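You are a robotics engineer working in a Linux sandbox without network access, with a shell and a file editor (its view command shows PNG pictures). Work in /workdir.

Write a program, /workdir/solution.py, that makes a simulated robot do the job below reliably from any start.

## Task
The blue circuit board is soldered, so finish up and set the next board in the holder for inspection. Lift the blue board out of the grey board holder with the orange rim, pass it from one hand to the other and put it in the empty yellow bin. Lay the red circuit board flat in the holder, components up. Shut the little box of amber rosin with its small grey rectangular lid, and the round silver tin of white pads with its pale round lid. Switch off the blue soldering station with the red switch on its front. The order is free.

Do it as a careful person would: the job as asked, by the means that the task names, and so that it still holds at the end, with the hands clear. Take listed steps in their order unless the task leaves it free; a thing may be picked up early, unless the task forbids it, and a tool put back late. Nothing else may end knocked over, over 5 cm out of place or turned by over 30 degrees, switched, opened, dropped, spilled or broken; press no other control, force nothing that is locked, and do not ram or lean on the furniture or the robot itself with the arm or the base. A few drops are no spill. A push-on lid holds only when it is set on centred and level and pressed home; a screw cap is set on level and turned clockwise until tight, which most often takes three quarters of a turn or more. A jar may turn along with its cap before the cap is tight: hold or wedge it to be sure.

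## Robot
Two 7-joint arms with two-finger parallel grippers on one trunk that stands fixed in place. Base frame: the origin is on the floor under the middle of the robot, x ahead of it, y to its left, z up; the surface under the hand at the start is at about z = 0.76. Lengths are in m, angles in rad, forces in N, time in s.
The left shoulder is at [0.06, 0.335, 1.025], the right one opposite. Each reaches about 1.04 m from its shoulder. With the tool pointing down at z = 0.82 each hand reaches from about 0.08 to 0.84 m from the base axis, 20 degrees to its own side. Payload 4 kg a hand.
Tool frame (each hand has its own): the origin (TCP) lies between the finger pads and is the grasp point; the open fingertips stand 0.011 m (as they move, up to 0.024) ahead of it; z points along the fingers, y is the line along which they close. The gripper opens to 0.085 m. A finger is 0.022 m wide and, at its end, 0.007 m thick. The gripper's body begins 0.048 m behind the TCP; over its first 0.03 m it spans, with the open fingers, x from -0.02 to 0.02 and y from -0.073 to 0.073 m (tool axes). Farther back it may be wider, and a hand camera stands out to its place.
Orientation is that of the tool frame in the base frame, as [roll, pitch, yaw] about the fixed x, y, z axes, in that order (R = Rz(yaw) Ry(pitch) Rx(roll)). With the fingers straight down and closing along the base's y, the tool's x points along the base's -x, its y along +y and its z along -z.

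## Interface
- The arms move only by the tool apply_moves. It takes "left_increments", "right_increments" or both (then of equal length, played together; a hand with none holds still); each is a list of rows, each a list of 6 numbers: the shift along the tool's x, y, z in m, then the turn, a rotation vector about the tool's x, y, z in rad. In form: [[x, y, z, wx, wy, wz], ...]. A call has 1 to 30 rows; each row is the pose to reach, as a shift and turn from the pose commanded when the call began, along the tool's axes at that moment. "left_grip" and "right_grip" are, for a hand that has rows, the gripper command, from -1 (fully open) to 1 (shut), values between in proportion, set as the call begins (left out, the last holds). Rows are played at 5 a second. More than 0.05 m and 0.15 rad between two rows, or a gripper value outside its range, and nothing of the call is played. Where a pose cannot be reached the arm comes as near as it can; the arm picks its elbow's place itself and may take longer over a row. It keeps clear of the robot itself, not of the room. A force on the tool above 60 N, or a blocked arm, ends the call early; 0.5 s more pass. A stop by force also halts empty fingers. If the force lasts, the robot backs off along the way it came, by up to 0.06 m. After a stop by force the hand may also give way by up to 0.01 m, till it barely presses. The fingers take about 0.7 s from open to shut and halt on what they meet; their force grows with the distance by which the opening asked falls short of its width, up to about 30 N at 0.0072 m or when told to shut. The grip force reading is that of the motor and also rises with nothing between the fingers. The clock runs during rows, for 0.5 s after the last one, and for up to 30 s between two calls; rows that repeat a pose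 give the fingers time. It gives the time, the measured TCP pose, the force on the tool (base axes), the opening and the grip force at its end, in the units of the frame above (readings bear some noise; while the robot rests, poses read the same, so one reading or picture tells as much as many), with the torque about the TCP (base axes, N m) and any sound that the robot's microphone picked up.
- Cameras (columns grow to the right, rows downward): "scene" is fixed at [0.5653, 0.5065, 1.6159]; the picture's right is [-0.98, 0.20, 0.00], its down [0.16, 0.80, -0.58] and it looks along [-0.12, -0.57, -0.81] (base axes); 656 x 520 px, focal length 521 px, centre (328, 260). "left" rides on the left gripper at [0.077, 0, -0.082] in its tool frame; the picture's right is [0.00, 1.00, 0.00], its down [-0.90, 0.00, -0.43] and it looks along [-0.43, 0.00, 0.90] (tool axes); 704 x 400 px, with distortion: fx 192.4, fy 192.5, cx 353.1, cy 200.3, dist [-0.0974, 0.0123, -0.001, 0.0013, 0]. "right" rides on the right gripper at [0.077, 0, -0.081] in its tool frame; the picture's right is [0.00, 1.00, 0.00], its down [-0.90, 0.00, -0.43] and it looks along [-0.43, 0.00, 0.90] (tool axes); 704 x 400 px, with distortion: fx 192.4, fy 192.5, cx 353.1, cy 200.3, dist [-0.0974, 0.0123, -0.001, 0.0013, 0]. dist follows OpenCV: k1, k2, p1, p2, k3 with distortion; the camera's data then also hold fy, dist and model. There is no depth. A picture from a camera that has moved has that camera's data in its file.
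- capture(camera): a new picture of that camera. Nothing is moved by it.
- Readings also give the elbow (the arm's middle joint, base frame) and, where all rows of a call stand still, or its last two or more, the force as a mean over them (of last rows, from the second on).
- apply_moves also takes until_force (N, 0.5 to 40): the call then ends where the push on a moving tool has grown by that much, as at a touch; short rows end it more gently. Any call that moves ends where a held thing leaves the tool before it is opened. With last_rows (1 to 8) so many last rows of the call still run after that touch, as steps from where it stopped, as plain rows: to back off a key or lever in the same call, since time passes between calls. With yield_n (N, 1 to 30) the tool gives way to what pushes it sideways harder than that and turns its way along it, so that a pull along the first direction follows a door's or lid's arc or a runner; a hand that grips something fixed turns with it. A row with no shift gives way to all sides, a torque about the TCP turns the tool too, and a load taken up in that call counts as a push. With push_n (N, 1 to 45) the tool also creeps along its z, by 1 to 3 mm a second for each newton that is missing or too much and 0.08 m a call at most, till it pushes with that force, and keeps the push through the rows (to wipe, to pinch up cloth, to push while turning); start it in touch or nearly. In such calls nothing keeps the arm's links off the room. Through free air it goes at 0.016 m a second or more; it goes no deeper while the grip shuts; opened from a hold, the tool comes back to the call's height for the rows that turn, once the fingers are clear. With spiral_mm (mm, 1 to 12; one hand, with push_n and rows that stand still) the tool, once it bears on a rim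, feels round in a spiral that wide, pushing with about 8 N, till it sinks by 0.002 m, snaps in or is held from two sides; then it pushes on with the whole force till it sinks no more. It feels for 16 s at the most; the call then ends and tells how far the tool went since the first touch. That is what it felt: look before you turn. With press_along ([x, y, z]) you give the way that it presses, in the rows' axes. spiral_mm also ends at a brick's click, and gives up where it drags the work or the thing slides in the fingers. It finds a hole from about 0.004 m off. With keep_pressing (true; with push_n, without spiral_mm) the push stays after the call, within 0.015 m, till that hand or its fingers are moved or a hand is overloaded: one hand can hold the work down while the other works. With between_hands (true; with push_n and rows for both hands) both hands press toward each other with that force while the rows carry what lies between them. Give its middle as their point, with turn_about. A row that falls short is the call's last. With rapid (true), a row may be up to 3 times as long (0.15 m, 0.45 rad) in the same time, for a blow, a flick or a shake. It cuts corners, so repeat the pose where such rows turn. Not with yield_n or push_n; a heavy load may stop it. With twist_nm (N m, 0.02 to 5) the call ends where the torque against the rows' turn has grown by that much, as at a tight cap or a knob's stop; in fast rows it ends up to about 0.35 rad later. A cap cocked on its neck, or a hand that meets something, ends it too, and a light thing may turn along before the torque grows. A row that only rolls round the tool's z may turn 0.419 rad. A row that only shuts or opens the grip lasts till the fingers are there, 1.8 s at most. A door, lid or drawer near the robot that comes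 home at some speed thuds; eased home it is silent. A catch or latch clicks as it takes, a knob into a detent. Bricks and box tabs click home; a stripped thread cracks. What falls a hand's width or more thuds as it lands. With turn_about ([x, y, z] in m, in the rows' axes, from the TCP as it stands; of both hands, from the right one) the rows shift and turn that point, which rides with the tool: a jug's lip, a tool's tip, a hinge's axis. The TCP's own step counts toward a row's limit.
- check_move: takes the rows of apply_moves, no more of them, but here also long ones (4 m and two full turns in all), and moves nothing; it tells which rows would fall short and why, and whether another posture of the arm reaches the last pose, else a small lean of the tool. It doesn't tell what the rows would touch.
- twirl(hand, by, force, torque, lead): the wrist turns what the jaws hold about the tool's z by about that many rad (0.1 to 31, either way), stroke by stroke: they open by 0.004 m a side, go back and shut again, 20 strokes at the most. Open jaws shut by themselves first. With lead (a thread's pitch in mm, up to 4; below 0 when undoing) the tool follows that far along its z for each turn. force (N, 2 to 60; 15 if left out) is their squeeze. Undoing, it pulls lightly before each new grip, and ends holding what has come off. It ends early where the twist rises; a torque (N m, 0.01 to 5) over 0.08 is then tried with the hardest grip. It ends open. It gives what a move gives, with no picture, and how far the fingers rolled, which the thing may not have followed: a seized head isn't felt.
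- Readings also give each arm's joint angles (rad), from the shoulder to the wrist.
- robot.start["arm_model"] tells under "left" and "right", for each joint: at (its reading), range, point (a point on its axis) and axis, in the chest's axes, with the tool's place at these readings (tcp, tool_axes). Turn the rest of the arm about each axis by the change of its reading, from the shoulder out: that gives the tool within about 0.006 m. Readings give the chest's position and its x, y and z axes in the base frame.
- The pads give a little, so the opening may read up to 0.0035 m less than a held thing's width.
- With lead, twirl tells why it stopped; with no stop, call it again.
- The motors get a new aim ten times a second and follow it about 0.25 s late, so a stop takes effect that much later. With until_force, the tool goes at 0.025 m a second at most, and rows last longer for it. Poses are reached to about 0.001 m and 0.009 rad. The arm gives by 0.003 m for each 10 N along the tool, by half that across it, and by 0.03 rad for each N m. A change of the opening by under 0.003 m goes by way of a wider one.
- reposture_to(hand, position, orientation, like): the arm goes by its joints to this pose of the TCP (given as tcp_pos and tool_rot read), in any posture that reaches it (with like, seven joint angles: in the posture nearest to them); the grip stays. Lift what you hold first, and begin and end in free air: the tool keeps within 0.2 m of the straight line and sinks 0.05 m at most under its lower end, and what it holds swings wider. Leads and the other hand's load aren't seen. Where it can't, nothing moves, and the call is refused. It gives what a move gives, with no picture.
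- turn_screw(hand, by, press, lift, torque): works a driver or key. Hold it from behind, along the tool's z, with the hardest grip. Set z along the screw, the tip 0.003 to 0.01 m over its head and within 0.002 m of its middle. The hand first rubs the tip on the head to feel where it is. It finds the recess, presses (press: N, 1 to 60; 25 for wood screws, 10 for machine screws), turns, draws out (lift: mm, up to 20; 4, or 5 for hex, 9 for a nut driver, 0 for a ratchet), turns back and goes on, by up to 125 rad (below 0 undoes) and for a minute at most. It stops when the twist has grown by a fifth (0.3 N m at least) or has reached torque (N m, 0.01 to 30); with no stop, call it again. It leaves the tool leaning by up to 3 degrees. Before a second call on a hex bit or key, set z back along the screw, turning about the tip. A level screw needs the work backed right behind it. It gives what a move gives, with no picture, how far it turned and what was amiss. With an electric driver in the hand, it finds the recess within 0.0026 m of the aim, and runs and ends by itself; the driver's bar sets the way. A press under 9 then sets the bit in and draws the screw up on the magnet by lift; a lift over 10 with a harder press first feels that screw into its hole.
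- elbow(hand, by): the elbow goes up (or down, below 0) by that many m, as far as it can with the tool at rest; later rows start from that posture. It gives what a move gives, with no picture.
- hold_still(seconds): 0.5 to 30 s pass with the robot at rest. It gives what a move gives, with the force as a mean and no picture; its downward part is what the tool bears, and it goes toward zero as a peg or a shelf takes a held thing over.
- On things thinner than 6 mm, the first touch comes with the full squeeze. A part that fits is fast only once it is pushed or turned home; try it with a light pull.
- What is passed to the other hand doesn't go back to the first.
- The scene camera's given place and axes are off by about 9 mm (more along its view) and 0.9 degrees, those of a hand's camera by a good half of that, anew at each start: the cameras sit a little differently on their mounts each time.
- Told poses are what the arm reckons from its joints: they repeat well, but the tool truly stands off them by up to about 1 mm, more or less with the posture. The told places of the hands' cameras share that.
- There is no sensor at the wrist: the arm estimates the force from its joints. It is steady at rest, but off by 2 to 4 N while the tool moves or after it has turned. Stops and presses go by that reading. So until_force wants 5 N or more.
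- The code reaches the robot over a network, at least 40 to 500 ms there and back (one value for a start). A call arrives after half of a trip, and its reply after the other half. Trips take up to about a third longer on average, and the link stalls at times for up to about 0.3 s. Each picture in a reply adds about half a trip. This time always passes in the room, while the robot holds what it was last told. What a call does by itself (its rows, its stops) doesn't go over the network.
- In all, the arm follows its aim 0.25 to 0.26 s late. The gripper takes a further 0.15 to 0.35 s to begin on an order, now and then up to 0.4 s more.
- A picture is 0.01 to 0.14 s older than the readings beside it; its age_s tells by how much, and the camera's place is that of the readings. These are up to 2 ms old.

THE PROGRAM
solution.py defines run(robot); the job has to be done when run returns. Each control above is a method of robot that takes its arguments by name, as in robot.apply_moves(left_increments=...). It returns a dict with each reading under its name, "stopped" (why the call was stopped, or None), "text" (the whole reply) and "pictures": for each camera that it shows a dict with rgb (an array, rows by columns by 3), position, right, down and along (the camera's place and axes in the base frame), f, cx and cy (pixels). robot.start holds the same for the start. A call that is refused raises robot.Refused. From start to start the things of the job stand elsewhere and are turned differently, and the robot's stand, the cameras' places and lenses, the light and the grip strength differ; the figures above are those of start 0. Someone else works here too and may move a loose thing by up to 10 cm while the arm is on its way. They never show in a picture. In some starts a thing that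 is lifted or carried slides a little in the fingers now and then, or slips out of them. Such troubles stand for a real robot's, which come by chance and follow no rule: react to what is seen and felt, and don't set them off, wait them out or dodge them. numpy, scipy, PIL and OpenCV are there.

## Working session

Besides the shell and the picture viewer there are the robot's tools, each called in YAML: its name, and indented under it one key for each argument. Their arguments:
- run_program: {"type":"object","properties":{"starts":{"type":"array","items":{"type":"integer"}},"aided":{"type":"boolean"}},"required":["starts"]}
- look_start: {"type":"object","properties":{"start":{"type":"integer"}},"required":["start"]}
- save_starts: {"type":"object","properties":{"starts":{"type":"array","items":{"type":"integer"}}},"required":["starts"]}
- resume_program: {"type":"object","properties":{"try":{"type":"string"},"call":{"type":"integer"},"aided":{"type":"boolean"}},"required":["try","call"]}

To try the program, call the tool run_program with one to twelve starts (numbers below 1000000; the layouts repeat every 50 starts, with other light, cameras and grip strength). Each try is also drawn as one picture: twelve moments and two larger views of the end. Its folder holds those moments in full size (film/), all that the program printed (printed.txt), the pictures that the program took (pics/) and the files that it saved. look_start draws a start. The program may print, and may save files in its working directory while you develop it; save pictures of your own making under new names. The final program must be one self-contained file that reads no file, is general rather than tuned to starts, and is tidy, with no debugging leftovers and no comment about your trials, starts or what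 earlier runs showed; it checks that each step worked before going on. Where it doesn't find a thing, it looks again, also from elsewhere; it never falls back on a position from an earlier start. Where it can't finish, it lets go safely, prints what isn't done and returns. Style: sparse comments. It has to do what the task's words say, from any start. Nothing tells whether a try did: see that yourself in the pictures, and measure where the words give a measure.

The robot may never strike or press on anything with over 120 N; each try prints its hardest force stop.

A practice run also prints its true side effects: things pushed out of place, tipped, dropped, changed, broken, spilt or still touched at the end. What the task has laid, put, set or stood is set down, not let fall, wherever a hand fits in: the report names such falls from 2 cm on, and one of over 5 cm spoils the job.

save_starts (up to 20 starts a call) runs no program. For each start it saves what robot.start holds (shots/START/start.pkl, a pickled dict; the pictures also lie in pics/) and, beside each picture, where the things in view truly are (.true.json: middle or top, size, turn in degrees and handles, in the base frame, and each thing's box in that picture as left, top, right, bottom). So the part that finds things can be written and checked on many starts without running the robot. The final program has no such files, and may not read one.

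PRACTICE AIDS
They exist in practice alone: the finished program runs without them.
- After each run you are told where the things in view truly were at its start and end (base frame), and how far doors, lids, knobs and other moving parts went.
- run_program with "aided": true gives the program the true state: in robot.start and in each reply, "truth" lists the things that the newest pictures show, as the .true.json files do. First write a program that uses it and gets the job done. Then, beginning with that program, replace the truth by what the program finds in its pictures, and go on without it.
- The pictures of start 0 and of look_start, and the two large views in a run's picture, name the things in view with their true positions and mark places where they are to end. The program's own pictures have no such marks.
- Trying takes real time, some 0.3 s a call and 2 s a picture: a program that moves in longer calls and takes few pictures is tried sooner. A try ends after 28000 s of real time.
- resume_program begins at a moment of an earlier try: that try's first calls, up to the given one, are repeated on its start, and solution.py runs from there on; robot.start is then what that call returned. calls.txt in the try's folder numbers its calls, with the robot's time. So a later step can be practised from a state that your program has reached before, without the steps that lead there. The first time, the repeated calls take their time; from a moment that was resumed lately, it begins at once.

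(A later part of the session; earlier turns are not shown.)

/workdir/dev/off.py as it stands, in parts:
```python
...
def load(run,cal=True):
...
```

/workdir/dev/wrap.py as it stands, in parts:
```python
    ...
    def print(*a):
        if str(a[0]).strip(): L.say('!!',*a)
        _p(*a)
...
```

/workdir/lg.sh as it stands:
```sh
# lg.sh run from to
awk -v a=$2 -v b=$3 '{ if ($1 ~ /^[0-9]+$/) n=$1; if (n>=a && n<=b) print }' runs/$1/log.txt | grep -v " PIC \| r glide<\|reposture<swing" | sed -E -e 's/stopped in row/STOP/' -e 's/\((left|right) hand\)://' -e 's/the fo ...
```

```bash
cd /workdir && sh lg.sh 035_start62 130 215 170
```

```text
130 254s r grip<scoop<borrow_driver 625.7 44.0 780.6 | -1.15 1.44 F 0.4 0.4 11.3 w 15.6 q -0.4 1.6 -1.1 1.5 0.0 0.3 1.7
131 256s r move<scoop<borrow_driver 622.5 31.7 781.2 | -3.13 -1.13 1.42 F 0.9 0.3 1.8 w 15.6 q -0.4 1.6 -1.1 1.5 0.0 0.3 1.6
132 257s r move<scoop<borrow_driver 623.4 32.3 786.7 | -1.15 1.42 F 0.6 0.0 -1.2 w 15.6 q -0.4 1.6 -1.1 1.5 0.0 0.3 1.7
135 272s r move<glide<rake 747.0 -56.6 803.6 | -3.13 -1.13 -0.89 F -3.3 2.0 1.1 w 15.6 q 0.6 1.7 -1.5 0.5 -0.6 -1.8 1.2
136 274s r move<rake<fetch_rosin 760.6 -73.6 804.4 | -3.13 -1.13 -0.89 F -2.3 3.0 -0.4 w 15.6 q 0.5 1.7 -1.4 0.5 -0.6 -1.8 1.3
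137 275s r move<rake<fetch_rosin 766.2 -68.8 803.6 | -3.13 -1.13 -0.89 F -2.6 0.5 1.5 w 15.6 q 0.6 1.7 -1.4 0.4 -0.6 -1.8 1.3
138 277s r move<rake<fetch_rosin 771.0 -73.5 796.7 | -3.13 -1.01 -0.89 F -3.0 0.8 3.5 w 15.6 q 0.5 1.7 -1.5 0.5 -0.6 -1.8 1.3
139 280s r move<rake<fetch_rosin 725.5 -111.6 796.4 | -3.13 -1.00 -0.89 F -1.6 1.7 2.0 w 15.6 q 0.3 1.7 -1.5 0.9 -0.6 -2.0 1.2
140 282s r move<rake<fetch_rosin 736.2 -101.6 796.3 | -3.13 -1.00 -0.89 F -3.5 2.9 0.5 w 15.6 q 0.4 1.7 -1.5 0.8 -0.6 -1.9 1.2
141 285s r move<rake<fetch_rosin 718.4 -81.6 803.5 | -3.13 -1.13 -0.89 F -2.3 2.4 0.8 w 0.0 q 0.4 1.7 -1.5 0.8 -0.6 -2.0 1.1 STOP 9  the held thing left the tool; the com
!! shut the rosin box: the right hand did not arrive (STOP 9  the held thing left the tool; the commanded pose is now the measured one)
143 290s r move<glide<scoop 715.7 1.1 814.1 | -0.85 -0.89 F -3.6 1.2 0.4 w 0.0 q 0.6 1.6 -1.6 0.4 -0.7 -1.8 1.3
144 292s r grip<scoop<borrow_driver 715.7 1.1 814.1 | -0.85 -0.89 F -3.4 0.7 0.7 w 29.9 q 0.6 1.6 -1.6 0.4 -0.7 -1.8 1.3
  ## rec screwdriver 750.2 -123.8 760.0 yaw -50.4 tilt 0.0 ERR -17.8 22.2 -0.0 yaw -0.4 tt 60 shares [0.98, 0.68, 0.23, 0.44, 0.28]
147 297s r move<glide<scoop 716.4 -82.5 812.2 | -0.95 -0.88 F -2.1 2.7 1.6 w 29.9 q 0.4 1.6 -1.6 0.9 -0.7 -2.0 1.2
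148 298s r grip<scoop<borrow_driver 716.4 -82.5 812.3 | -0.95 -0.88 F -2.3 2.8 1.4 w 29.9 q 0.4 1.6 -1.6 0.9 -0.7 -2.0 1.2
  ## rec screwdriver 750.9 -124.0 760.0 yaw -50.4 tilt 0.0 ERR -17.1 22.0 -0.0 yaw -0.4 tt 60 shares [1.0, 0.36, 0.31, 0.06, 0.51]
150 300s r grip<scoop<borrow_driver 716.4 -82.6 812.3 | -0.95 -0.88 F -2.2 3.1 1.6 w 29.9 q 0.4 1.6 -1.6 0.9 -0.7 -2.0 1.2
152 306s r move<glide<scoop 744.5 -115.3 789.4 | -0.95 -0.88 F -4.0 2.2 0.5 w 29.9 q 0.3 1.7 -1.5 0.9 -0.7 -1.9 1.2
153 307s r feel<scoop<borrow_driver 749.8 -121.7 784.4 | -0.95 -0.88 F -1.2 0.4 -0.1 w 29.9 q 0.3 1.7 -1.5 0.8 -0.7 -1.9 1.2
154 309s r grip<scoop<borrow_driver 749.9 -121.8 784.4 | -0.95 -0.88 F -0.8 0.6 -0.4 w 17.9 q 0.3 1.7 -1.5 0.8 -0.7 -1.9 1.2
155 310s r move<scoop<borrow_driver 742.2 -112.2 792.7 | -0.95 -0.88 F 2.6 -1.2 0.0 w 17.9 q 0.3 1.7 -1.5 0.9 -0.7 -1.9 1.2
158 326s r move<glide<lay_down 630.0 76.5 797.4 | -3.13 -0.95 1.42 F 5.0 -1.9 -0.5 w 17.7 q -0.1 1.2 -0.7 1.4 -0.7 0.4 1.9
159 329s r feel<land<lay_down 630.6 76.9 785.1 | -3.13 -0.95 1.42 F -1.4 0.5 0.5 w 17.7 q -0.1 1.2 -0.7 1.4 -0.7 0.4 1.9 STOP 13  touch
160 331s r grip<let_go<lay_down 630.3 75.9 785.1 | -3.13 -0.95 1.42 F -0.3 0.5 -0.6 w 28.3 q -0.1 1.2 -0.7 1.4 -0.7 0.4 1.9
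161 332s r let_go<lay_down<return_driver 630.0 76.3 815.1 | -3.13 -0.95 1.42 F -0.9 -0.7 0.2 w 28.3 q -0.1 1.2 -0.7 1.4 -0.7 0.4 1.9
162 334s r grip<peer<shut_rosin 630.2 76.4 815.3 | -3.13 -0.95 1.42 F -1.1 -0.3 0.1 w 18.4 q -0.1 1.2 -0.7 1.4 -0.7 0.4 1.9
163 335s r rise<travel<glide 630.0 75.7 889.7 | -0.95 1.42 F -0.7 0.6 -1.1 w 18.4 q -0.1 1.0 -0.7 1.4 -0.7 0.5 1.8
167 345s r move<swing<travel 581.2 -106.1 889.9 | 3.01 -0.94 0.29 F -2.6 -0.6 0.9 w 18.4 q 0.9 0.6 0.4 2.2 -0.4 -0.6 0.0
168 346s r move<swing<travel 568.8 -151.4 890.4 | 3.13 -1.15 -0.07 F -3.5 2.3 1.8 w 18.4 q 1.0 0.8 0.4 2.4 -0.7 -0.9 -0.2
169 348s r move<travel<glide 569.1 -152.2 808.4 | 3.13 -1.15 -0.07 F -2.4 1.6 1.0 w 18.4 q 1.0 1.0 0.3 2.3 -0.7 -1.1 -0.4
171 352s r move<glide<look_from 598.9 -154.1 809.6 | 3.13 -1.15 -0.07 F -4.2 -0.7 0.8 w 18.4 q 0.9 1.0 0.3 2.2 -0.6 -1.0 -0.3
174 358s r move<glide<look_from 615.9 -65.0 809.1 | -3.13 -1.15 -0.08 F -2.7 0.6 -0.1 w 18.4 q 1.1 1.0 0.4 2.0 -0.9 -0.8 -0.1
  ## rec rosin box 789.2 -202.6 760.0 yaw 130.2 tilt 0.0 ERR 1.2 0.4 0.5 yaw 0.2 tt 0 shares [0.98, 0.35]
176 360s r rise<travel<glide 615.7 -65.2 890.5 | -3.13 -1.15 -0.08 F -2.9 2.2 1.1 w 18.4 q 1.1 0.8 0.4 2.0 -1.0 -0.7 0.1
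177 362s r move<swing<travel 604.2 -67.8 889.8 | 3.05 -0.96 0.27 F -2.7 1.1 0.1 w 18.4 q 0.9 0.7 0.3 2.1 -0.5 -0.6 0.1
179 366s r move<swing<travel 581.1 -72.1 889.6 | -3.10 -0.85 0.81 F -0.6 0.5 -1.0 w 18.4 q -0.2 0.7 -0.6 2.1 0.6 -0.3 0.0
180 367s r move<swing<travel 569.6 -75.3 890.4 | -3.06 -0.96 1.08 F -0.1 -0.6 0.2 w 18.4 q -0.7 1.2 -1.2 1.9 1.0 0.2 0.2
181 369s r move<swing<travel 557.5 -77.6 890.6 | -1.15 1.43 F -0.4 2.0 -0.5 w 18.4 q -0.8 1.7 -1.6 1.8 1.0 0.6 0.8
182 370s r move<travel<glide 557.1 -78.0 808.8 | -1.15 1.43 F 0.3 -0.1 1.2 w 18.4 q -0.8 1.8 -1.5 1.8 1.0 0.6 0.9
184 374s r move<glide<scoop 561.4 -47.8 808.9 | -1.15 1.43 F 0.9 0.3 -0.6 w 18.4 q -0.7 1.8 -1.5 1.7 1.0 0.5 0.8
185 376s r grip<scoop<borrow_driver 561.4 -47.8 809.0 | -1.15 1.43 F 1.0 0.5 -1.2 w 28.3 q -0.7 1.8 -1.5 1.7 1.0 0.5 0.8
  ## rec screwdriver 633.5 73.0 760.1 yaw 82.2 tilt 0.0 ERR -1.5 -32.0 0.1 yaw 0.2 tt 60 shares [0.75, 0.41, 0.39, 0.34, 0.27]
188 381s r move<glide<scoop 622.1 -9.6 811.1 | -1.05 1.43 F -0.4 0.7 0.8 w 28.3 q -0.5 1.7 -1.5 1.5 1.0 0.6 0.8
189 383s r grip<scoop<borrow_driver 622.1 -9.6 811.2 | -1.05 1.43 F -0.1 0.9 0.9 w 28.3 q -0.5 1.7 -1.5 1.5 1.0 0.6 0.8
  ## rec screwdriver 632.8 74.8 760.2 yaw 82.2 tilt 0.0 ERR -2.2 -30.2 0.2 yaw 0.2 tt 60 shares [1.0, 0.38, 0.25, 0.04, 0.31]
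191 384s r grip<scoop<borrow_driver 622.1 -9.6 811.2 | -1.05 1.43 F -0.4 0.6 1.0 w 28.3 q -0.5 1.7 -1.5 1.5 1.0 0.6 0.8
193 390s r move<glide<grip_flats 610.6 47.5 806.6 | 2.48 -0.78 1.93 F -2.0 2.1 1.4 w 28.3 q -0.0 1.1 -0.6 1.8 0.9 -0.4 0.6
194 392s r feel<grip_flats<scoop 617.9 47.1 791.5 | 2.48 -0.78 1.93 F -0.2 -1.1 -0.2 w 28.3 q -0.0 1.1 -0.6 1.8 0.9 -0.4 0.6
195 394s r grip<grip_flats<scoop 617.9 47.2 791.3 | 2.48 -0.78 1.93 F 0.1 -1.2 -0.3 w 19.6 q -0.0 1.1 -0.6 1.8 0.9 -0.4 0.6
196 395s r feel<grip_flats<scoop 618.4 46.1 789.7 | 2.48 -0.78 1.93 F 0.0 -0.2 -0.8 w 19.6 q -0.0 1.1 -0.6 1.8 0.9 -0.4 0.6
197 396s r grip<grip_flats<scoop 618.4 47.0 789.8 | 2.48 -0.78 1.93 F 0.1 -0.3 0.3 w 15.6 q -0.0 1.1 -0.6 1.8 0.9 -0.4 0.6
198 398s r move<grip_flats<scoop 618.6 45.7 793.3 | 2.48 -0.78 1.93 F -0.3 -0.3 -0.8 w 15.6 q -0.0 1.1 -0.6 1.8 0.9 -0.4 0.6
199 400s r move<grip_flats<scoop 629.0 45.4 798.0 | -0.90 1.44 F 2.9 -0.7 -0.7 w 15.6 q -0.3 1.5 -1.3 1.4 1.0 0.5 0.7
200 402s r feel<grip_flats<scoop 628.6 39.6 789.5 | 3.13 -1.16 1.45 F -1.6 2.5 5.2 w 15.6 q -0.4 1.8 -1.5 1.4 0.9 0.5 0.9
201 404s r feel<grip_flats<scoop 628.8 39.4 782.7 | -3.13 -1.16 1.42 F -0.5 -1.4 10.7 w 15.6 q -0.4 1.8 -1.5 1.4 0.9 0.5 0.9
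202 405s r feel<grip_flats<scoop 628.6 39.5 780.8 | 3.13 -1.15 1.44 F 0.4 0.7 12.6 w 15.6 q -0.4 1.8 -1.5 1.4 0.9 0.5 1.0
203 407s r grip<scoop<borrow_driver 628.4 39.5 780.3 | -1.15 1.44 F -0.2 0.7 12.1 w 15.6 q -0.4 1.8 -1.5 1.4 0.9 0.5 0.9
204 408s r move<scoop<borrow_driver 625.1 27.2 781.1 | -3.13 -1.14 1.43 F 0.8 0.5 3.3 w 15.6 q -0.5 1.8 -1.5 1.5 0.9 0.5 0.9
205 410s r move<scoop<borrow_driver 626.1 27.5 786.1 | 3.13 -1.14 1.44 F 0.0 0.5 -1.1 w 15.6 q -0.5 1.8 -1.5 1.5 0.9 0.5 0.9
208 421s r move<glide<rake 653.7 -206.3 805.4 | 3.11 -1.13 -0.05 F -1.7 0.6 0.3 w 15.6 q -0.1 1.2 -0.7 2.1 -0.5 -1.5 0.6
209 423s r move<rake<fetch_rosin 675.6 -207.7 805.3 | 3.11 -1.13 -0.05 F -2.4 0.0 0.3 w 15.6 q -0.1 1.2 -0.7 2.1 -0.5 -1.4 0.6
210 424s r move<rake<fetch_rosin 673.8 -215.8 805.2 | 3.11 -1.13 -0.05 F -3.5 -0.2 -0.8 w 15.6 q -0.1 1.2 -0.7 2.1 -0.5 -1.4 0.6
211 426s r move<rake<fetch_rosin 680.7 -216.5 794.4 | 3.13 -1.05 -0.07 F -3.9 0.6 1.7 w 15.6 q -0.1 1.1 -0.7 2.1 -0.5 -1.3 0.6
212 430s r move<rake<fetch_rosin 684.2 -159.3 793.1 | 3.13 -1.05 -0.07 F -2.6 -0.8 0.3 w 15.6 q 0.0 1.2 -0.7 2.0 -0.7 -1.3 0.7
213 431s r move<rake<fetch_rosin 683.7 -170.7 793.2 | 3.13 -1.05 -0.07 F -4.2 2.2 0.8 w 15.6 q -0.0 1.2 -0.7 2.0 -0.6 -1.3 0.7
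214 434s r move<rake<fetch_rosin 657.1 -168.8 804.9 | 3.12 -1.13 -0.06 F -1.4 0.2 -0.2 w 15.6 q 0.0 1.2 -0.7 2.1 -0.6 -1.5 0.6
```

View /workdir/runs/035_start62/film.png

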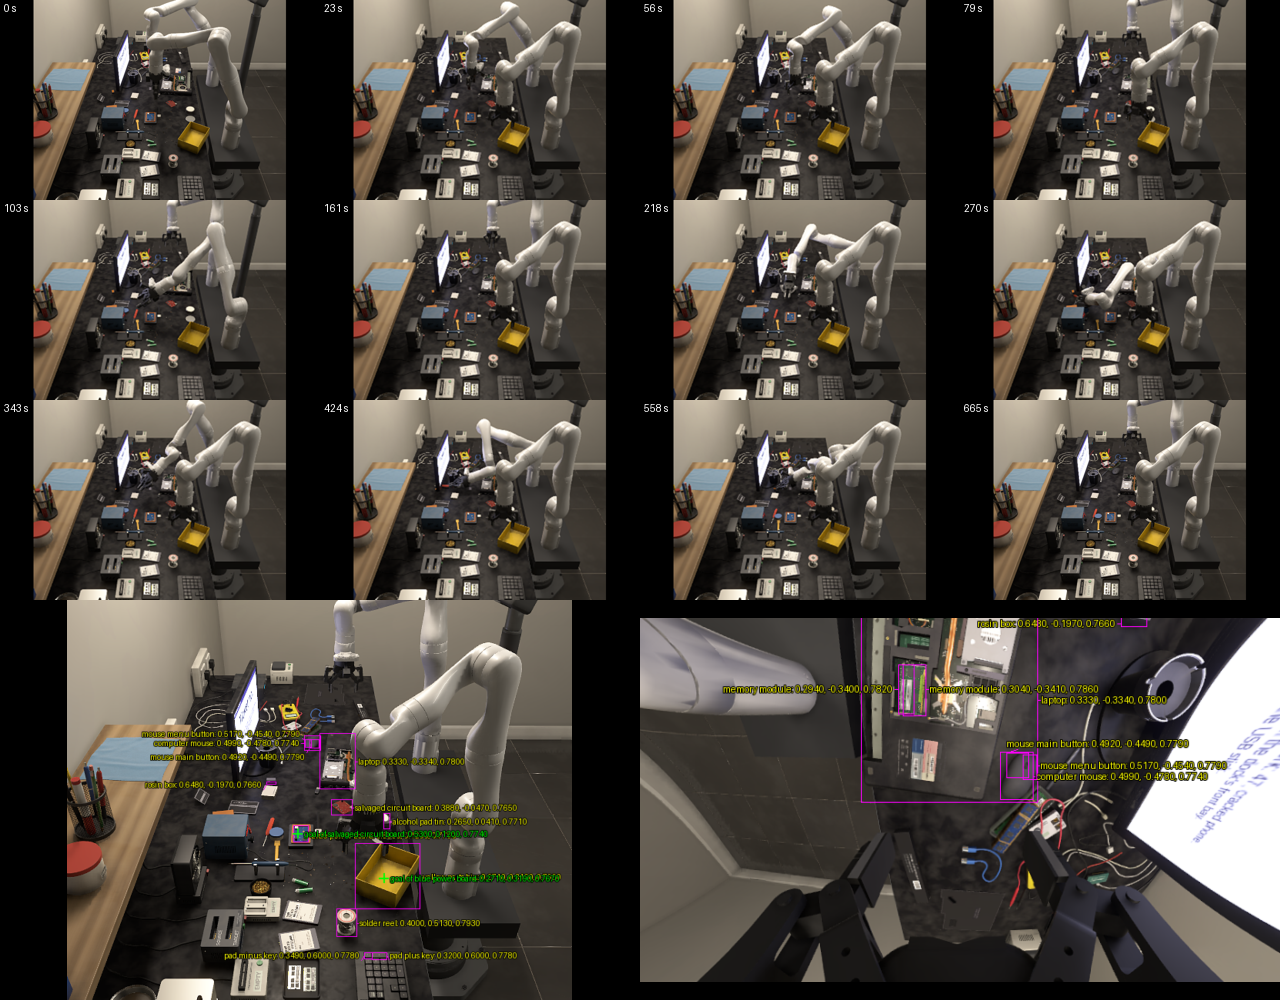

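```bash
cd /workdir && cat ev.sh; sh ev.sh 035_start62 | cut -c1-200; cat dev/off.py; cat dev/log.py
```

```text
# ev.sh run: recognitions and setbacks after the survey
awk '{ if ($1 ~ /^[0-9]+$/) n=$1; if ($1=="##" || $1=="!!") print n, $0 }' runs/$1/log.txt | tail -n +13 | grep -v "rosin box NONE\|fit:pick\|slid" | sed -E -e 's/ +## / /' -e 's/tilt 0.0 //' -e 's/truetilt/tt/' -e 's/shares \[([0-9.]*).*/\1/' | cut -c1-130
95 rec rosin box 820.9 -170.5 760.0 yaw 14.5 ERR 6.9 10.5 0.5 yaw 2.5 tt 0 0.91
113 rec screwdriver 631.1 78.0 760.1 yaw 81.9 ERR -1.9 -32.0 0.1 yaw -0.1 tt 0 0.75
117 rec screwdriver 630.2 79.4 760.2 yaw 81.9 ERR -2.8 -30.6 0.2 yaw -0.1 tt 0 0.98
141 !! shut the rosin box: the right hand did not arrive (stopped in row 9 (right hand): the held thing left the tool; the command
145 rec screwdriver 750.2 -123.8 760.0 yaw -50.4 ERR -17.8 22.2 -0.0 yaw -0.4 tt 60 0.98
149 rec screwdriver 750.9 -124.0 760.0 yaw -50.4 ERR -17.1 22.0 -0.0 yaw -0.4 tt 60 1.0
175 rec rosin box 789.2 -202.6 760.0 yaw 130.2 ERR 1.2 0.4 0.5 yaw 0.2 tt 0 0.98
186 rec screwdriver 633.5 73.0 760.1 yaw 82.2 ERR -1.5 -32.0 0.1 yaw 0.2 tt 60 0.75
190 rec screwdriver 632.8 74.8 760.2 yaw 82.2 ERR -2.2 -30.2 0.2 yaw 0.2 tt 60 1.0
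220 rec rosin box 790.9 -158.1 760.3 yaw 176.2 ERR 1.9 -0.1 0.8 yaw 1.2 tt 0 1.0
236 rec rosin box 741.6 -190.1 760.0 yaw 125.6 ERR 1.6 -0.1 0.5 yaw -1.4 tt 0 0.94
259 rec rosin box 740.8 -189.8 759.9 yaw 126.7 ERR 0.8 0.2 0.4 yaw -0.3 tt 0 1.0
263 rec rosin box 741.1 -189.7 760.0 yaw 126.7 ERR 1.1 0.3 0.5 yaw -0.3 tt 0 1.0
289 rec rosin lid 541.8 -229.7 759.9 yaw 89.7 ERR 1.8 0.3 -0.1 yaw -0.3 tt 0 1.0
305 held rosin lid 644.1 -173.2 800.2 yaw 0.1 tilt 0.2 ERR 1.1 -0.2 0.2 yaw 0.1 tt 0 
305 fit:confirm rosin box 642.9 -198.2 760.0 yaw 179.2 ERR -4.1 0.8 0.5 yaw 0.2 tt 0 0.47
305 rec rosin box 647.7 -198.2 759.9 yaw -0.9 ERR 0.7 0.8 0.4 yaw 0.1 tt 0 1.0
305 !! shut the rosin box: the rosin box is no longer where it was
309 held rosin lid 648.2 -173.4 800.4 yaw -0.9 tilt 0.2 ERR 1.2 -0.4 0.4 yaw 0.1 tt 0 
309 fit:confirm rosin box 647.7 -198.3 759.9 yaw -1.2 ERR 0.7 0.7 0.4 yaw -0.2 tt 0 1.0
328 fit:shut rosin lid 649.3 -196.9 773.0 yaw -0.9 ERR 1.3 0.1 -0.0 yaw 0.1 tt 0 1.0
import pickle,glob,os,sys,time
for f in sorted(glob.glob('/workdir/src/[a-z]_*.py')): exec(compile(open(f).read(),f,'exec'),globals())
def load(run,cal=True):
    S=pickle.load(open(run+'/shots.pkl','rb')); H={}
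    mf=run+'/mount.pkl'; M=pickle.load(open(mf,'rb')) if os.path.exists(mf) else {}
    for c in('left','right'):
        h=Hand.__new__(Hand); h.side=c; h.mount=M.get(c,np.zeros(6)); H[c]=h
    def mk():
        V=[]
        for s in S:
            if s['cam']=='scene': continue
            h=H[s['cam']]; h.readings=s['state']; v=View(h,{**s,'rgb':cv2.imdecode(s['rgb'],1)}); v.s=s; v.cam=s['cam']; v.who=s['who']; v.n=s['n']; V.append(v)
        return V
    V=mk()
    if not M and cal:
        for c in H: H[c].mount=M[c]=calibrate([v for v in V if v.cam==c and 'survey' in v.who][:8])
        pickle.dump(M,open(mf,'wb')); V=mk()
    return V
def tframe(t): return shift(t['centre'][0],t['centre'][1],t['foot_top_z'][0])@turn(z=np.radians(t.get('yaw') or 0))
def show(ims,cols,name='a',sc=1):
    ims=[np.clip(i,0,255).astype(np.uint8) for i in ims]; ims=[cv2.cvtColor(i,cv2.COLOR_GRAY2RGB) if i.ndim==2 else i for i in ims]
    if sc!=1: ims=[cv2.resize(i,None,fx=sc,fy=sc,interpolation=cv2.INTER_CUBIC if sc>1 else cv2.INTER_AREA) for i in ims]
    h=max(i.shape[0] for i in ims)+2;w=max(i.shape[1] for i in ims)+2
    W=np.zeros((h*((len(ims)+cols-1)//cols),w*cols,3),np.uint8)
    for k,i in enumerate(ims): W[h*(k//cols):h*(k//cols)+i.shape[0],w*(k%cols):w*(k%cols)+i.shape[1]]=i
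    cv2.imwrite(f'/workdir/v/{name}.png',W[...,::-1])
import json
NAMES={BLUE:'blue power board',RED:'salvaged circuit board',HOLDER:'board holder',BIN:'yellow parts bin',TIN:'alcohol pad tin',TIN_LID:'alcohol tin lid',ROSIN:'rosin box',ROSIN_LID:'rosin box lid'}
def bench(s):
    sys.path.insert(0,'/workdir'); from summ import truth
    class R: start=pickle.load(open(f'/workdir/shots/{s}/start.pkl','rb'))
    J=Job(R); T=truth(s); o=shift(*np.array(T['board holder bed']['top'][:2])-[0.58,0.07]); J.o=o
    for t in(RED,BIN,TIN,ROSIN): J.places[t]=at_height(tframe(T[NAMES[t]]),TABLE)
    J.places[BIN]=J.places[BIN]@turn(z=PI/2)
    J.places[HOLDER]=o@shift(.58,.07,TABLE)@turn(z=-PI/2); J.places[BLUE]=J.places[HOLDER]@shift(z=BED)
    J.places[TIN_LID]=o@shift(.32,.07,TABLE); J.places[ROSIN_LID]=o@shift(.59,-.28,TABLE)@turn(z=PI/2)
    J.places[STATION]=o@shift(.812,.121,TABLE); J.places[MONITOR]=o@shift(.804,-.169,.81)@turn(z=-.08)@shift(.013,-.23)
    return J

import pickle as _pk, sys as _sys, traceback as _tb
class Log:
    def __init__(s, robot):
        s.r=robot; s.start=robot.start; s.Refused=robot.Refused; s.T={}; s.shots=[]; s.state=dict(robot.start); s.n=0; s.note(robot.start)
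        s.f=open('log.txt','w')
    def note(s,o):
        for t in o.get('truth') or []: s.T[t['name']]=t
    def say(s,*a):
        s.f.write(' '.join(map(str,a))+'\n'); s.f.flush()
    def true(s,n,say=True):
        t=s.T[n]
        if say: s.say('   TRUE',n,[t.get(k) for k in('centre','yaw','tilt','foot_top_z','now')])
        return shift(t['centre'][0],t['centre'][1],t['foot_top_z'][0] if 'foot_top_z' in t else t['centre'][2])@turn(z=np.radians(t.get('yaw') or 0))
    def __getattr__(s,name):
        def f(**k):
            s.n+=1
            who='<'.join(x.name for x in _tb.extract_stack()[-2:-8:-1] if x.name not in('call','play','run','<module>','<lambda>','<listcomp>','_run_code','go','attempt','rec','ml','_run_module_code','run_path','main'))
            try: o=getattr(s.r,name)(**k)
            except Exception as e:
                s.say(s.n,who,'REFUSED',e); raise
            s.note(o); s.state.update(o)
            if name=='capture':
                c=k['camera']; p=dict(o['pictures'][c]); p['rgb']=cv2.imencode('.png',np.asarray(p['rgb']))[1]; p.update(cam=c,n=s.n,who=who,truth=dict(s.T),state={a:b for a,b in s.state.items() if a not in('pictures','text','arm_model','truth')})
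                s.shots.append(p); s.say(s.n,'PIC',c,who)
            else:
                h=k.get('hand') or ('left' if 'left_increments' in k else 'right')
                ex=[l[:110] for l in o['text'].split('\n') if l.strip() and not l.startswith(('t:','left_','right_','chest','left joints','right joints','truth'))]
                s.say(s.n,'%.0fs'%o['t'],h[0],who,' '.join('%.1f'%(x*1000) for x in o[h+'_tcp_pos']),'|',*['%.2f'%x for x in o[h+'_tool_rot']],'F',*o[h+'_ft_force'],'w %.1f'%(o[h+'_width']*1000),'q',*['%.1f'%x for x in o[h+'_joint angles']],*ex)
            return o
        return f
    def close(s):
        _pk.dump(s.shots,open('shots.pkl','wb')); s.f.close(); print(' '*3000)
```

```bash
cd /workdir && cat > dev/t27.py <<'E'
import pickle,sys
S=pickle.load(open('/workdir/runs/'+sys.argv[1]+'/shots.pkl','rb'))
last={}
for s in S:
    for n,t in s['truth'].items():
        k=(t.get('centre'),t.get('yaw'),t.get('tilt'))
        if n in last and k[0] and (max(abs(a-b) for a,b in zip(k[0],last[n][0]))>0.0025 or abs(((k[1] or 0)-(last[n][1] or 0)+180)%360-180)>4 or abs((k[2] or 0)-(last[n][2] or 0))>4):
            if not any(x in n for x in sys.argv[2:]): print(s['n'],s['who'][:40],n,last[n],'->',k)
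            last[n]=k
        last.setdefault(n,k)
E
python3 dev/t27.py 035_start62 rosin; for s in 9 21 59 71 12 30 5; do echo == $s; python3 dev/t27.py 035_start$s rosin screwdriver ashtray; done
```

```text
20 look<survey<take_stock caddy screw ([0.455, -0.189, 0.79], None, None) -> ([0.441, -0.306, 0.79], None, None)
38 look<survey<take_stock caddy screw ([0.441, -0.306, 0.79], None, None) -> ([0.392, -0.182, 0.79], None, None)
54 look<survey<take_stock rechargeable cell ([0.528, 0.331, 0.767], -113.0, 0) -> ([0.516, 0.364, 0.767], -82.0, 0)
60 look<survey<take_stock caddy screw ([0.392, -0.182, 0.79], None, None) -> ([0.455, -0.189, 0.79], None, None)
63 look<survey<take_stock rechargeable cell ([0.516, 0.364, 0.767], -82.0, 0) -> ([0.528, 0.331, 0.767], -113.0, 0)
74 look<survey<take_stock rechargeable cell ([0.528, 0.331, 0.767], -113.0, 0) -> ([0.516, 0.364, 0.767], -82.0, 0)
145 look<scoop<borrow_driver<return_driver<f cross screwdriver ([0.633, 0.11, 0.768], 82.0, 0) -> ([0.768, -0.146, 0.768], -50.0, 60)
172 look<look_from<peer<shut_rosin cross screwdriver ([0.768, -0.146, 0.768], -50.0, 60) -> ([0.635, 0.105, 0.768], 82.0, 60)
217 look<look_from<peer<rake<fetch_rosin cross screwdriver ([0.635, 0.105, 0.768], 82.0, 60) -> ([0.665, -0.16, 0.794], -4.0, 89)
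220 look<look_from<peer<rake<fetch_rosin cross screwdriver ([0.665, -0.16, 0.794], -4.0, 89) -> ([0.683, -0.071, 0.793], -5.0, 89)
233 look<look_from<peer<rake<fetch_rosin cross screwdriver ([0.683, -0.071, 0.793], -5.0, 89) -> ([0.667, -0.16, 0.793], -5.0, 90)
236 look<look_from<peer<rake<fetch_rosin cross screwdriver ([0.667, -0.16, 0.793], -5.0, 90) -> ([0.685, -0.072, 0.789], -5.0, 90)
259 look<scoop<fetch_rosin<shut_rosin cross screwdriver ([0.685, -0.072, 0.789], -5.0, 90) -> ([0.639, 0.104, 0.768], 81.0, 60)
259 look<scoop<fetch_rosin<shut_rosin paste pot lid ([0.7, 0.055, 0.78], -90.0, 0) -> ([0.61, 0.114, 0.78], -54.0, 0)
259 look<scoop<fetch_rosin<shut_rosin thermal paste pot ([0.7, 0.055, 0.769], -90.0, 0) -> ([0.61, 0.114, 0.769], -54.0, 0)
259 look<scoop<fetch_rosin<shut_rosin paste spreader ([0.61, 0.18, 0.764], -82.0, 0) -> ([0.605, 0.186, 0.764], -88.0, 0)
== 9
38 look<survey<take_stock caddy screw ([0.455, -0.189, 0.79], None, None) -> ([0.441, -0.306, 0.79], None, None)
41 look<survey<take_stock caddy screw ([0.441, -0.306, 0.79], None, None) -> ([0.392, -0.182, 0.79], None, None)
65 look<survey<take_stock rechargeable cell ([0.516, 0.364, 0.767], -82.0, 0) -> ([0.528, 0.331, 0.767], -113.0, 0)
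65 look<survey<take_stock memory module ([0.294, -0.34, 0.782], -96.0, 0) -> ([0.304, -0.341, 0.786], -96.0, 0)
68 look<survey<take_stock rechargeable cell ([0.528, 0.331, 0.767], -113.0, 0) -> ([0.516, 0.364, 0.767], -82.0, 0)
74 look<survey<take_stock caddy screw ([0.392, -0.182, 0.79], None, None) -> ([0.455, -0.189, 0.79], None, None)
77 look<survey<take_stock rechargeable cell ([0.516, 0.364, 0.767], -82.0, 0) -> ([0.528, 0.331, 0.767], -113.0, 0)
88 look<survey<take_stock rechargeable cell ([0.528, 0.331, 0.767], -113.0, 0) -> ([0.516, 0.364, 0.767], -82.0, 0)
148 look<inspect<locate<move_ashtray<fetch_r wire scrap ([0.678, -0.311, 0.775], -80.0, 0) -> ([0.681, -0.388, 0.775], -80.0, 0)
464 look<pick<shut<shut_rosin caddy screw ([0.455, -0.189, 0.79], None, None) -> ([0.392, -0.182, 0.79], None, None)
473 look<confirm<shut<shut_rosin caddy screw ([0.392, -0.182, 0.79], None, None) -> ([0.455, -0.189, 0.79], None, None)
498 look<inspect<locate<move_ashtray<tidy_up caddy screw ([0.455, -0.189, 0.79], None, None) -> ([0.441, -0.306, 0.79], None, None)
517 look<inspect<locate<move_ashtray<tidy_up wire scrap ([0.681, -0.388, 0.775], -80.0, 0) -> ([0.68, -0.309, 0.775], -79.0, 0)
== 21
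20 look<survey<take_stock caddy screw ([0.455, -0.189, 0.79], None, None) -> ([0.441, -0.306, 0.79], None, None)
27 look<survey<take_stock caddy screw ([0.441, -0.306, 0.79], None, None) -> ([0.455, -0.189, 0.79], None, None)
38 look<survey<take_stock caddy screw ([0.455, -0.189, 0.79], None, None) -> ([0.392, -0.182, 0.79], None, None)
51 look<survey<take_stock rechargeable cell ([0.516, 0.364, 0.767], -82.0, 0) -> ([0.528, 0.331, 0.767], -113.0, 0)
54 look<survey<take_stock rechargeable cell ([0.528, 0.331, 0.767], -113.0, 0) -> ([0.516, 0.364, 0.767], -82.0, 0)
54 look<survey<take_stock memory module ([0.294, -0.34, 0.782], -96.0, 0) -> ([0.304, -0.341, 0.786], -96.0, 0)
54 look<survey<take_stock caddy screw ([0.392, -0.182, 0.79], None, None) -> ([0.379, -0.299, 0.79], None, None)
60 look<survey<take_stock caddy screw ([0.379, -0.299, 0.79], None, None) -> ([0.455, -0.189, 0.79], None, None)
63 look<survey<take_stock rechargeable cell ([0.516, 0.364, 0.767], -82.0, 0) -> ([0.528, 0.331, 0.767], -113.0, 0)
74 look<survey<take_stock rechargeable cell ([0.528, 0.331, 0.767], -113.0, 0) -> ([0.516, 0.364, 0.767], -82.0, 0)
92 look<look_from<peer<shut_rosin rechargeable cell ([0.516, 0.364, 0.767], -82.0, 0) -> ([0.528, 0.331, 0.767], -113.0, 0)
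92 look<look_from<peer<shut_rosin memory module ([0.304, -0.341, 0.786], -96.0, 0) -> ([0.294, -0.34, 0.782], -96.0, 0)
92 look<look_from<peer<shut_rosin hard drive ([0.518, 0.446, 0.764], -11.0, 0) -> ([0.526, 0.547, 0.764], 11.0, 0)
115 look<inspect<locate<move_ashtray<fetch_r rechargeable cell ([0.528, 0.331, 0.767], -113.0, 0) -> ([0.516, 0.364, 0.767], -82.0, 0)
115 look<inspect<locate<move_ashtray<fetch_r hard drive ([0.526, 0.547, 0.764], 11.0, 0) -> ([0.518, 0.446, 0.764], -11.0, 0)
134 look<inspect<locate<move_ashtray<fetch_r wire scrap ([0.678, -0.311, 0.775], -80.0, 0) -> ([0.682, -0.388, 0.775], -80.0, 0)
463 look<inspect<locate<move_ashtray<tidy_up wire scrap ([0.682, -0.388, 0.775], -80.0, 0) -> ([0.678, -0.31, 0.775], -79.0, 0)
== 59
20 look<survey<take_stock caddy screw ([0.455, -0.189, 0.79], None, None) -> ([0.441, -0.306, 0.79], None, None)
38 look<survey<take_stock caddy screw ([0.441, -0.306, 0.79], None, None) -> ([0.392, -0.182, 0.79], None, None)
51 look<survey<take_stock rechargeable cell ([0.516, 0.364, 0.767], -82.0, 0) -> ([0.528, 0.331, 0.767], -113.0, 0)
51 look<survey<take_stock memory module ([0.294, -0.34, 0.782], -96.0, 0) -> ([0.304, -0.341, 0.786], -96.0, 0)
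54 look<survey<take_stock rechargeable cell ([0.528, 0.331, 0.767], -113.0, 0) -> ([0.516, 0.364, 0.767], -82.0, 0)
60 look<survey<take_stock caddy screw ([0.392, -0.182, 0.79], None, None) -> ([0.455, -0.189, 0.79], None, None)
63 look<survey<take_stock rechargeable cell ([0.516, 0.364, 0.767], -82.0, 0) -> ([0.528, 0.331, 0.767], -113.0, 0)
74 look<survey<take_stock rechargeable cell ([0.528, 0.331, 0.767], -113.0, 0) -> ([0.516, 0.364, 0.767], -82.0, 0)
134 look<inspect<locate<move_ashtray<fetch_r wire scrap ([0.678, -0.311, 0.775], -80.0, 0) -> ([0.68, -0.39, 0.775], -80.0, 0)
525 look<inspect<locate<move_ashtray<tidy_up caddy screw ([0.455, -0.189, 0.79], None, None) -> ([0.441, -0.306, 0.79], None, None)
544 look<inspect<locate<move_ashtray<tidy_up wire scrap ([0.68, -0.39, 0.775], -80.0, 0) -> ([0.679, -0.311, 0.775], -80.0, 0)
== 71
24 look<survey<take_stock caddy screw ([0.455, -0.189, 0.79], None, None) -> ([0.441, -0.306, 0.79], None, None)
27 look<survey<take_stock caddy screw ([0.441, -0.306, 0.79], None, None) -> ([0.392, -0.182, 0.79], None, None)
51 look<survey<take_stock memory module ([0.294, -0.34, 0.782], -96.0, 0) -> ([0.304, -0.341, 0.786], -96.0, 0)
54 look<survey<take_stock rechargeable cell ([0.528, 0.331, 0.767], -113.0, 0) -> ([0.516, 0.364, 0.767], -82.0, 0)
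60 look<survey<take_stock caddy screw ([0.392, -0.182, 0.79], None, None) -> ([0.455, -0.189, 0.79], None, None)
63 look<survey<take_stock rechargeable cell ([0.516, 0.364, 0.767], -82.0, 0) -> ([0.528, 0.331, 0.767], -113.0, 0)
74 look<survey<take_stock rechargeable cell ([0.528, 0.331, 0.767], -113.0, 0) -> ([0.516, 0.364, 0.767], -82.0, 0)
134 look<inspect<locate<move_ashtray<fetch_r wire scrap ([0.678, -0.311, 0.775], -80.0, 0) -> ([0.675, -0.387, 0.775], -85.0, 0)
137 look<inspect<locate<move_ashtray<fetch_r wire scrap ([0.675, -0.387, 0.775], -85.0, 0) -> ([0.683, -0.387, 0.775], -80.0, 0)
566 look<pick<shut<shut_rosin caddy screw ([0.455, -0.189, 0.79], None, None) -> ([0.379, -0.299, 0.79], None, None)
575 look<confirm<shut<shut_rosin caddy screw ([0.379, -0.299, 0.79], None, None) -> ([0.455, -0.189, 0.79], None, None)
600 look<inspect<locate<move_ashtray<tidy_up wire scrap ([0.683, -0.387, 0.775], -80.0, 0) -> ([0.675, -0.387, 0.775], -85.0, 0)
603 look<inspect<locate<move_ashtray<tidy_up wire scrap ([0.675, -0.387, 0.775], -85.0, 0) -> ([0.683, -0.386, 0.775], -80.0, 0)
619 look<inspect<locate<move_ashtray<tidy_up wire scrap ([0.683, -0.386, 0.775], -80.0, 0) -> ([0.68, -0.311, 0.775], -81.0, 0)
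== 12
27 look<survey<take_stock caddy screw ([0.455, -0.189, 0.79], None, None) -> ([0.441, -0.306, 0.79], None, None)
45 look<survey<take_stock caddy screw ([0.441, -0.306, 0.79], None, None) -> ([0.392, -0.182, 0.79], None, None)
58 look<survey<take_stock rechargeable cell ([0.516, 0.364, 0.767], -82.0, 0) -> ([0.528, 0.331, 0.767], -113.0, 0)
58 look<survey<take_stock memory module ([0.294, -0.34, 0.782], -96.0, 0) -> ([0.304, -0.341, 0.786], -96.0, 0)
61 look<survey<take_stock rechargeable cell ([0.528, 0.331, 0.767], -113.0, 0) -> ([0.516, 0.364, 0.767], -82.0, 0)
67 look<survey<take_stock caddy screw ([0.392, -0.182, 0.79], None, None) -> ([0.455, -0.189, 0.79], None, None)
70 look<survey<take_stock rechargeable cell ([0.516, 0.364, 0.767], -82.0, 0) -> ([0.528, 0.331, 0.767], -113.0, 0)
81 look<survey<take_stock rechargeable cell ([0.528, 0.331, 0.767], -113.0, 0) -> ([0.516, 0.364, 0.767], -82.0, 0)
151 look<look_from<peer<rake<fetch_rosin heat sink ([0.79, 0.05, 0.776], -80.0, 0) -> ([0.819, 0.05, 0.776], -69.0, 0)
262 look<inspect<shut<shut_rosin caddy screw ([0.455, -0.189, 0.79], None, None) -> ([0.441, -0.306, 0.79], None, None)
== 30
24 look<survey<take_stock memory module ([0.394, -0.34, 0.782], -96.0, 0) -> ([0.404, -0.341, 0.786], -96.0, 0)
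24 look<survey<take_stock caddy screw ([0.492, -0.182, 0.79], None, None) -> ([0.555, -0.189, 0.79], None, None)
27 look<survey<take_stock memory module ([0.404, -0.341, 0.786], -96.0, 0) -> ([0.394, -0.34, 0.782], -96.0, 0)
31 look<survey<take_stock memory module ([0.394, -0.34, 0.782], -96.0, 0) -> ([0.404, -0.341, 0.786], -96.0, 0)
34 look<survey<take_stock memory module ([0.404, -0.341, 0.786], -96.0, 0) -> ([0.394, -0.34, 0.782], -96.0, 0)
38 look<survey<take_stock caddy screw ([0.555, -0.189, 0.79], None, None) -> ([0.492, -0.182, 0.79], None, None)
54 look<survey<take_stock rechargeable cell ([0.628, 0.331, 0.767], -113.0, 0) -> ([0.616, 0.364, 0.767], -82.0, 0)
57 look<survey<take_stock rechargeable cell ([0.616, 0.364, 0.767], -82.0, 0) -> ([0.628, 0.331, 0.767], -113.0, 0)
63 look<survey<take_stock rechargeable cell ([0.628, 0.331, 0.767], -113.0, 0) -> ([0.616, 0.364, 0.767], -82.0, 0)
67 look<survey<take_stock rechargeable cell ([0.616, 0.364, 0.767], -82.0, 0) -> ([0.628, 0.331, 0.767], -113.0, 0)
92 look<look_from<peer<shut_rosin rechargeable cell ([0.628, 0.331, 0.767], -113.0, 0) -> ([0.616, 0.364, 0.767], -82.0, 0)
135 look<inspect<locate<move_ashtray<fetch_r wire scrap ([0.778, -0.311, 0.775], -80.0, 0) -> ([0.781, -0.39, 0.775], -81.0, 0)
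316 look<confirm<shut<shut_rosin caddy screw ([0.492, -0.182, 0.79], None, None) -> ([0.555, -0.189, 0.79], None, None)
356 look<inspect<locate<move_ashtray<tidy_up wire scrap ([0.781, -0.39, 0.775], -81.0, 0) -> ([0.778, -0.313, 0.775], -81.0, 0)
== 5
24 look<survey<take_stock memory module ([0.394, -0.34, 0.782], -96.0, 0) -> ([0.404, -0.341, 0.786], -96.0, 0)
24 look<survey<take_stock caddy screw ([0.492, -0.182, 0.79], None, None) -> ([0.555, -0.189, 0.79], None, None)
27 look<survey<take_stock memory module ([0.404, -0.341, 0.786], -96.0, 0) -> ([0.394, -0.34, 0.782], -96.0, 0)
31 look<survey<take_stock memory module ([0.394, -0.34, 0.782], -96.0, 0) -> ([0.404, -0.341, 0.786], -96.0, 0)
34 look<survey<take_stock memory module ([0.404, -0.341, 0.786], -96.0, 0) -> ([0.394, -0.34, 0.782], -96.0, 0)
38 look<survey<take_stock caddy screw ([0.555, -0.189, 0.79], None, None) -> ([0.492, -0.182, 0.79], None, None)
51 look<survey<take_stock rechargeable cell ([0.616, 0.364, 0.767], -82.0, 0) -> ([0.628, 0.331, 0.767], -113.0, 0)
54 look<survey<take_stock rechargeable cell ([0.628, 0.331, 0.767], -113.0, 0) -> ([0.616, 0.364, 0.767], -82.0, 0)
57 look<survey<take_stock rechargeable cell ([0.616, 0.364, 0.767], -82.0, 0) -> ([0.628, 0.331, 0.767], -113.0, 0)
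63 look<survey<take_stock rechargeable cell ([0.628, 0.331, 0.767], -113.0, 0) -> ([0.616, 0.364, 0.767], -82.0, 0)
67 look<survey<take_stock rechargeable cell ([0.616, 0.364, 0.767], -82.0, 0) -> ([0.628, 0.331, 0.767], -113.0, 0)
92 look<look_from<peer<shut_rosin rechargeable cell ([0.628, 0.331, 0.767], -113.0, 0) -> ([0.616, 0.364, 0.767], -82.0, 0)
276 look<confirm<shut<shut_rosin caddy screw ([0.492, -0.182, 0.79], None, None) -> ([0.555, -0.189, 0.79], None, None)
```

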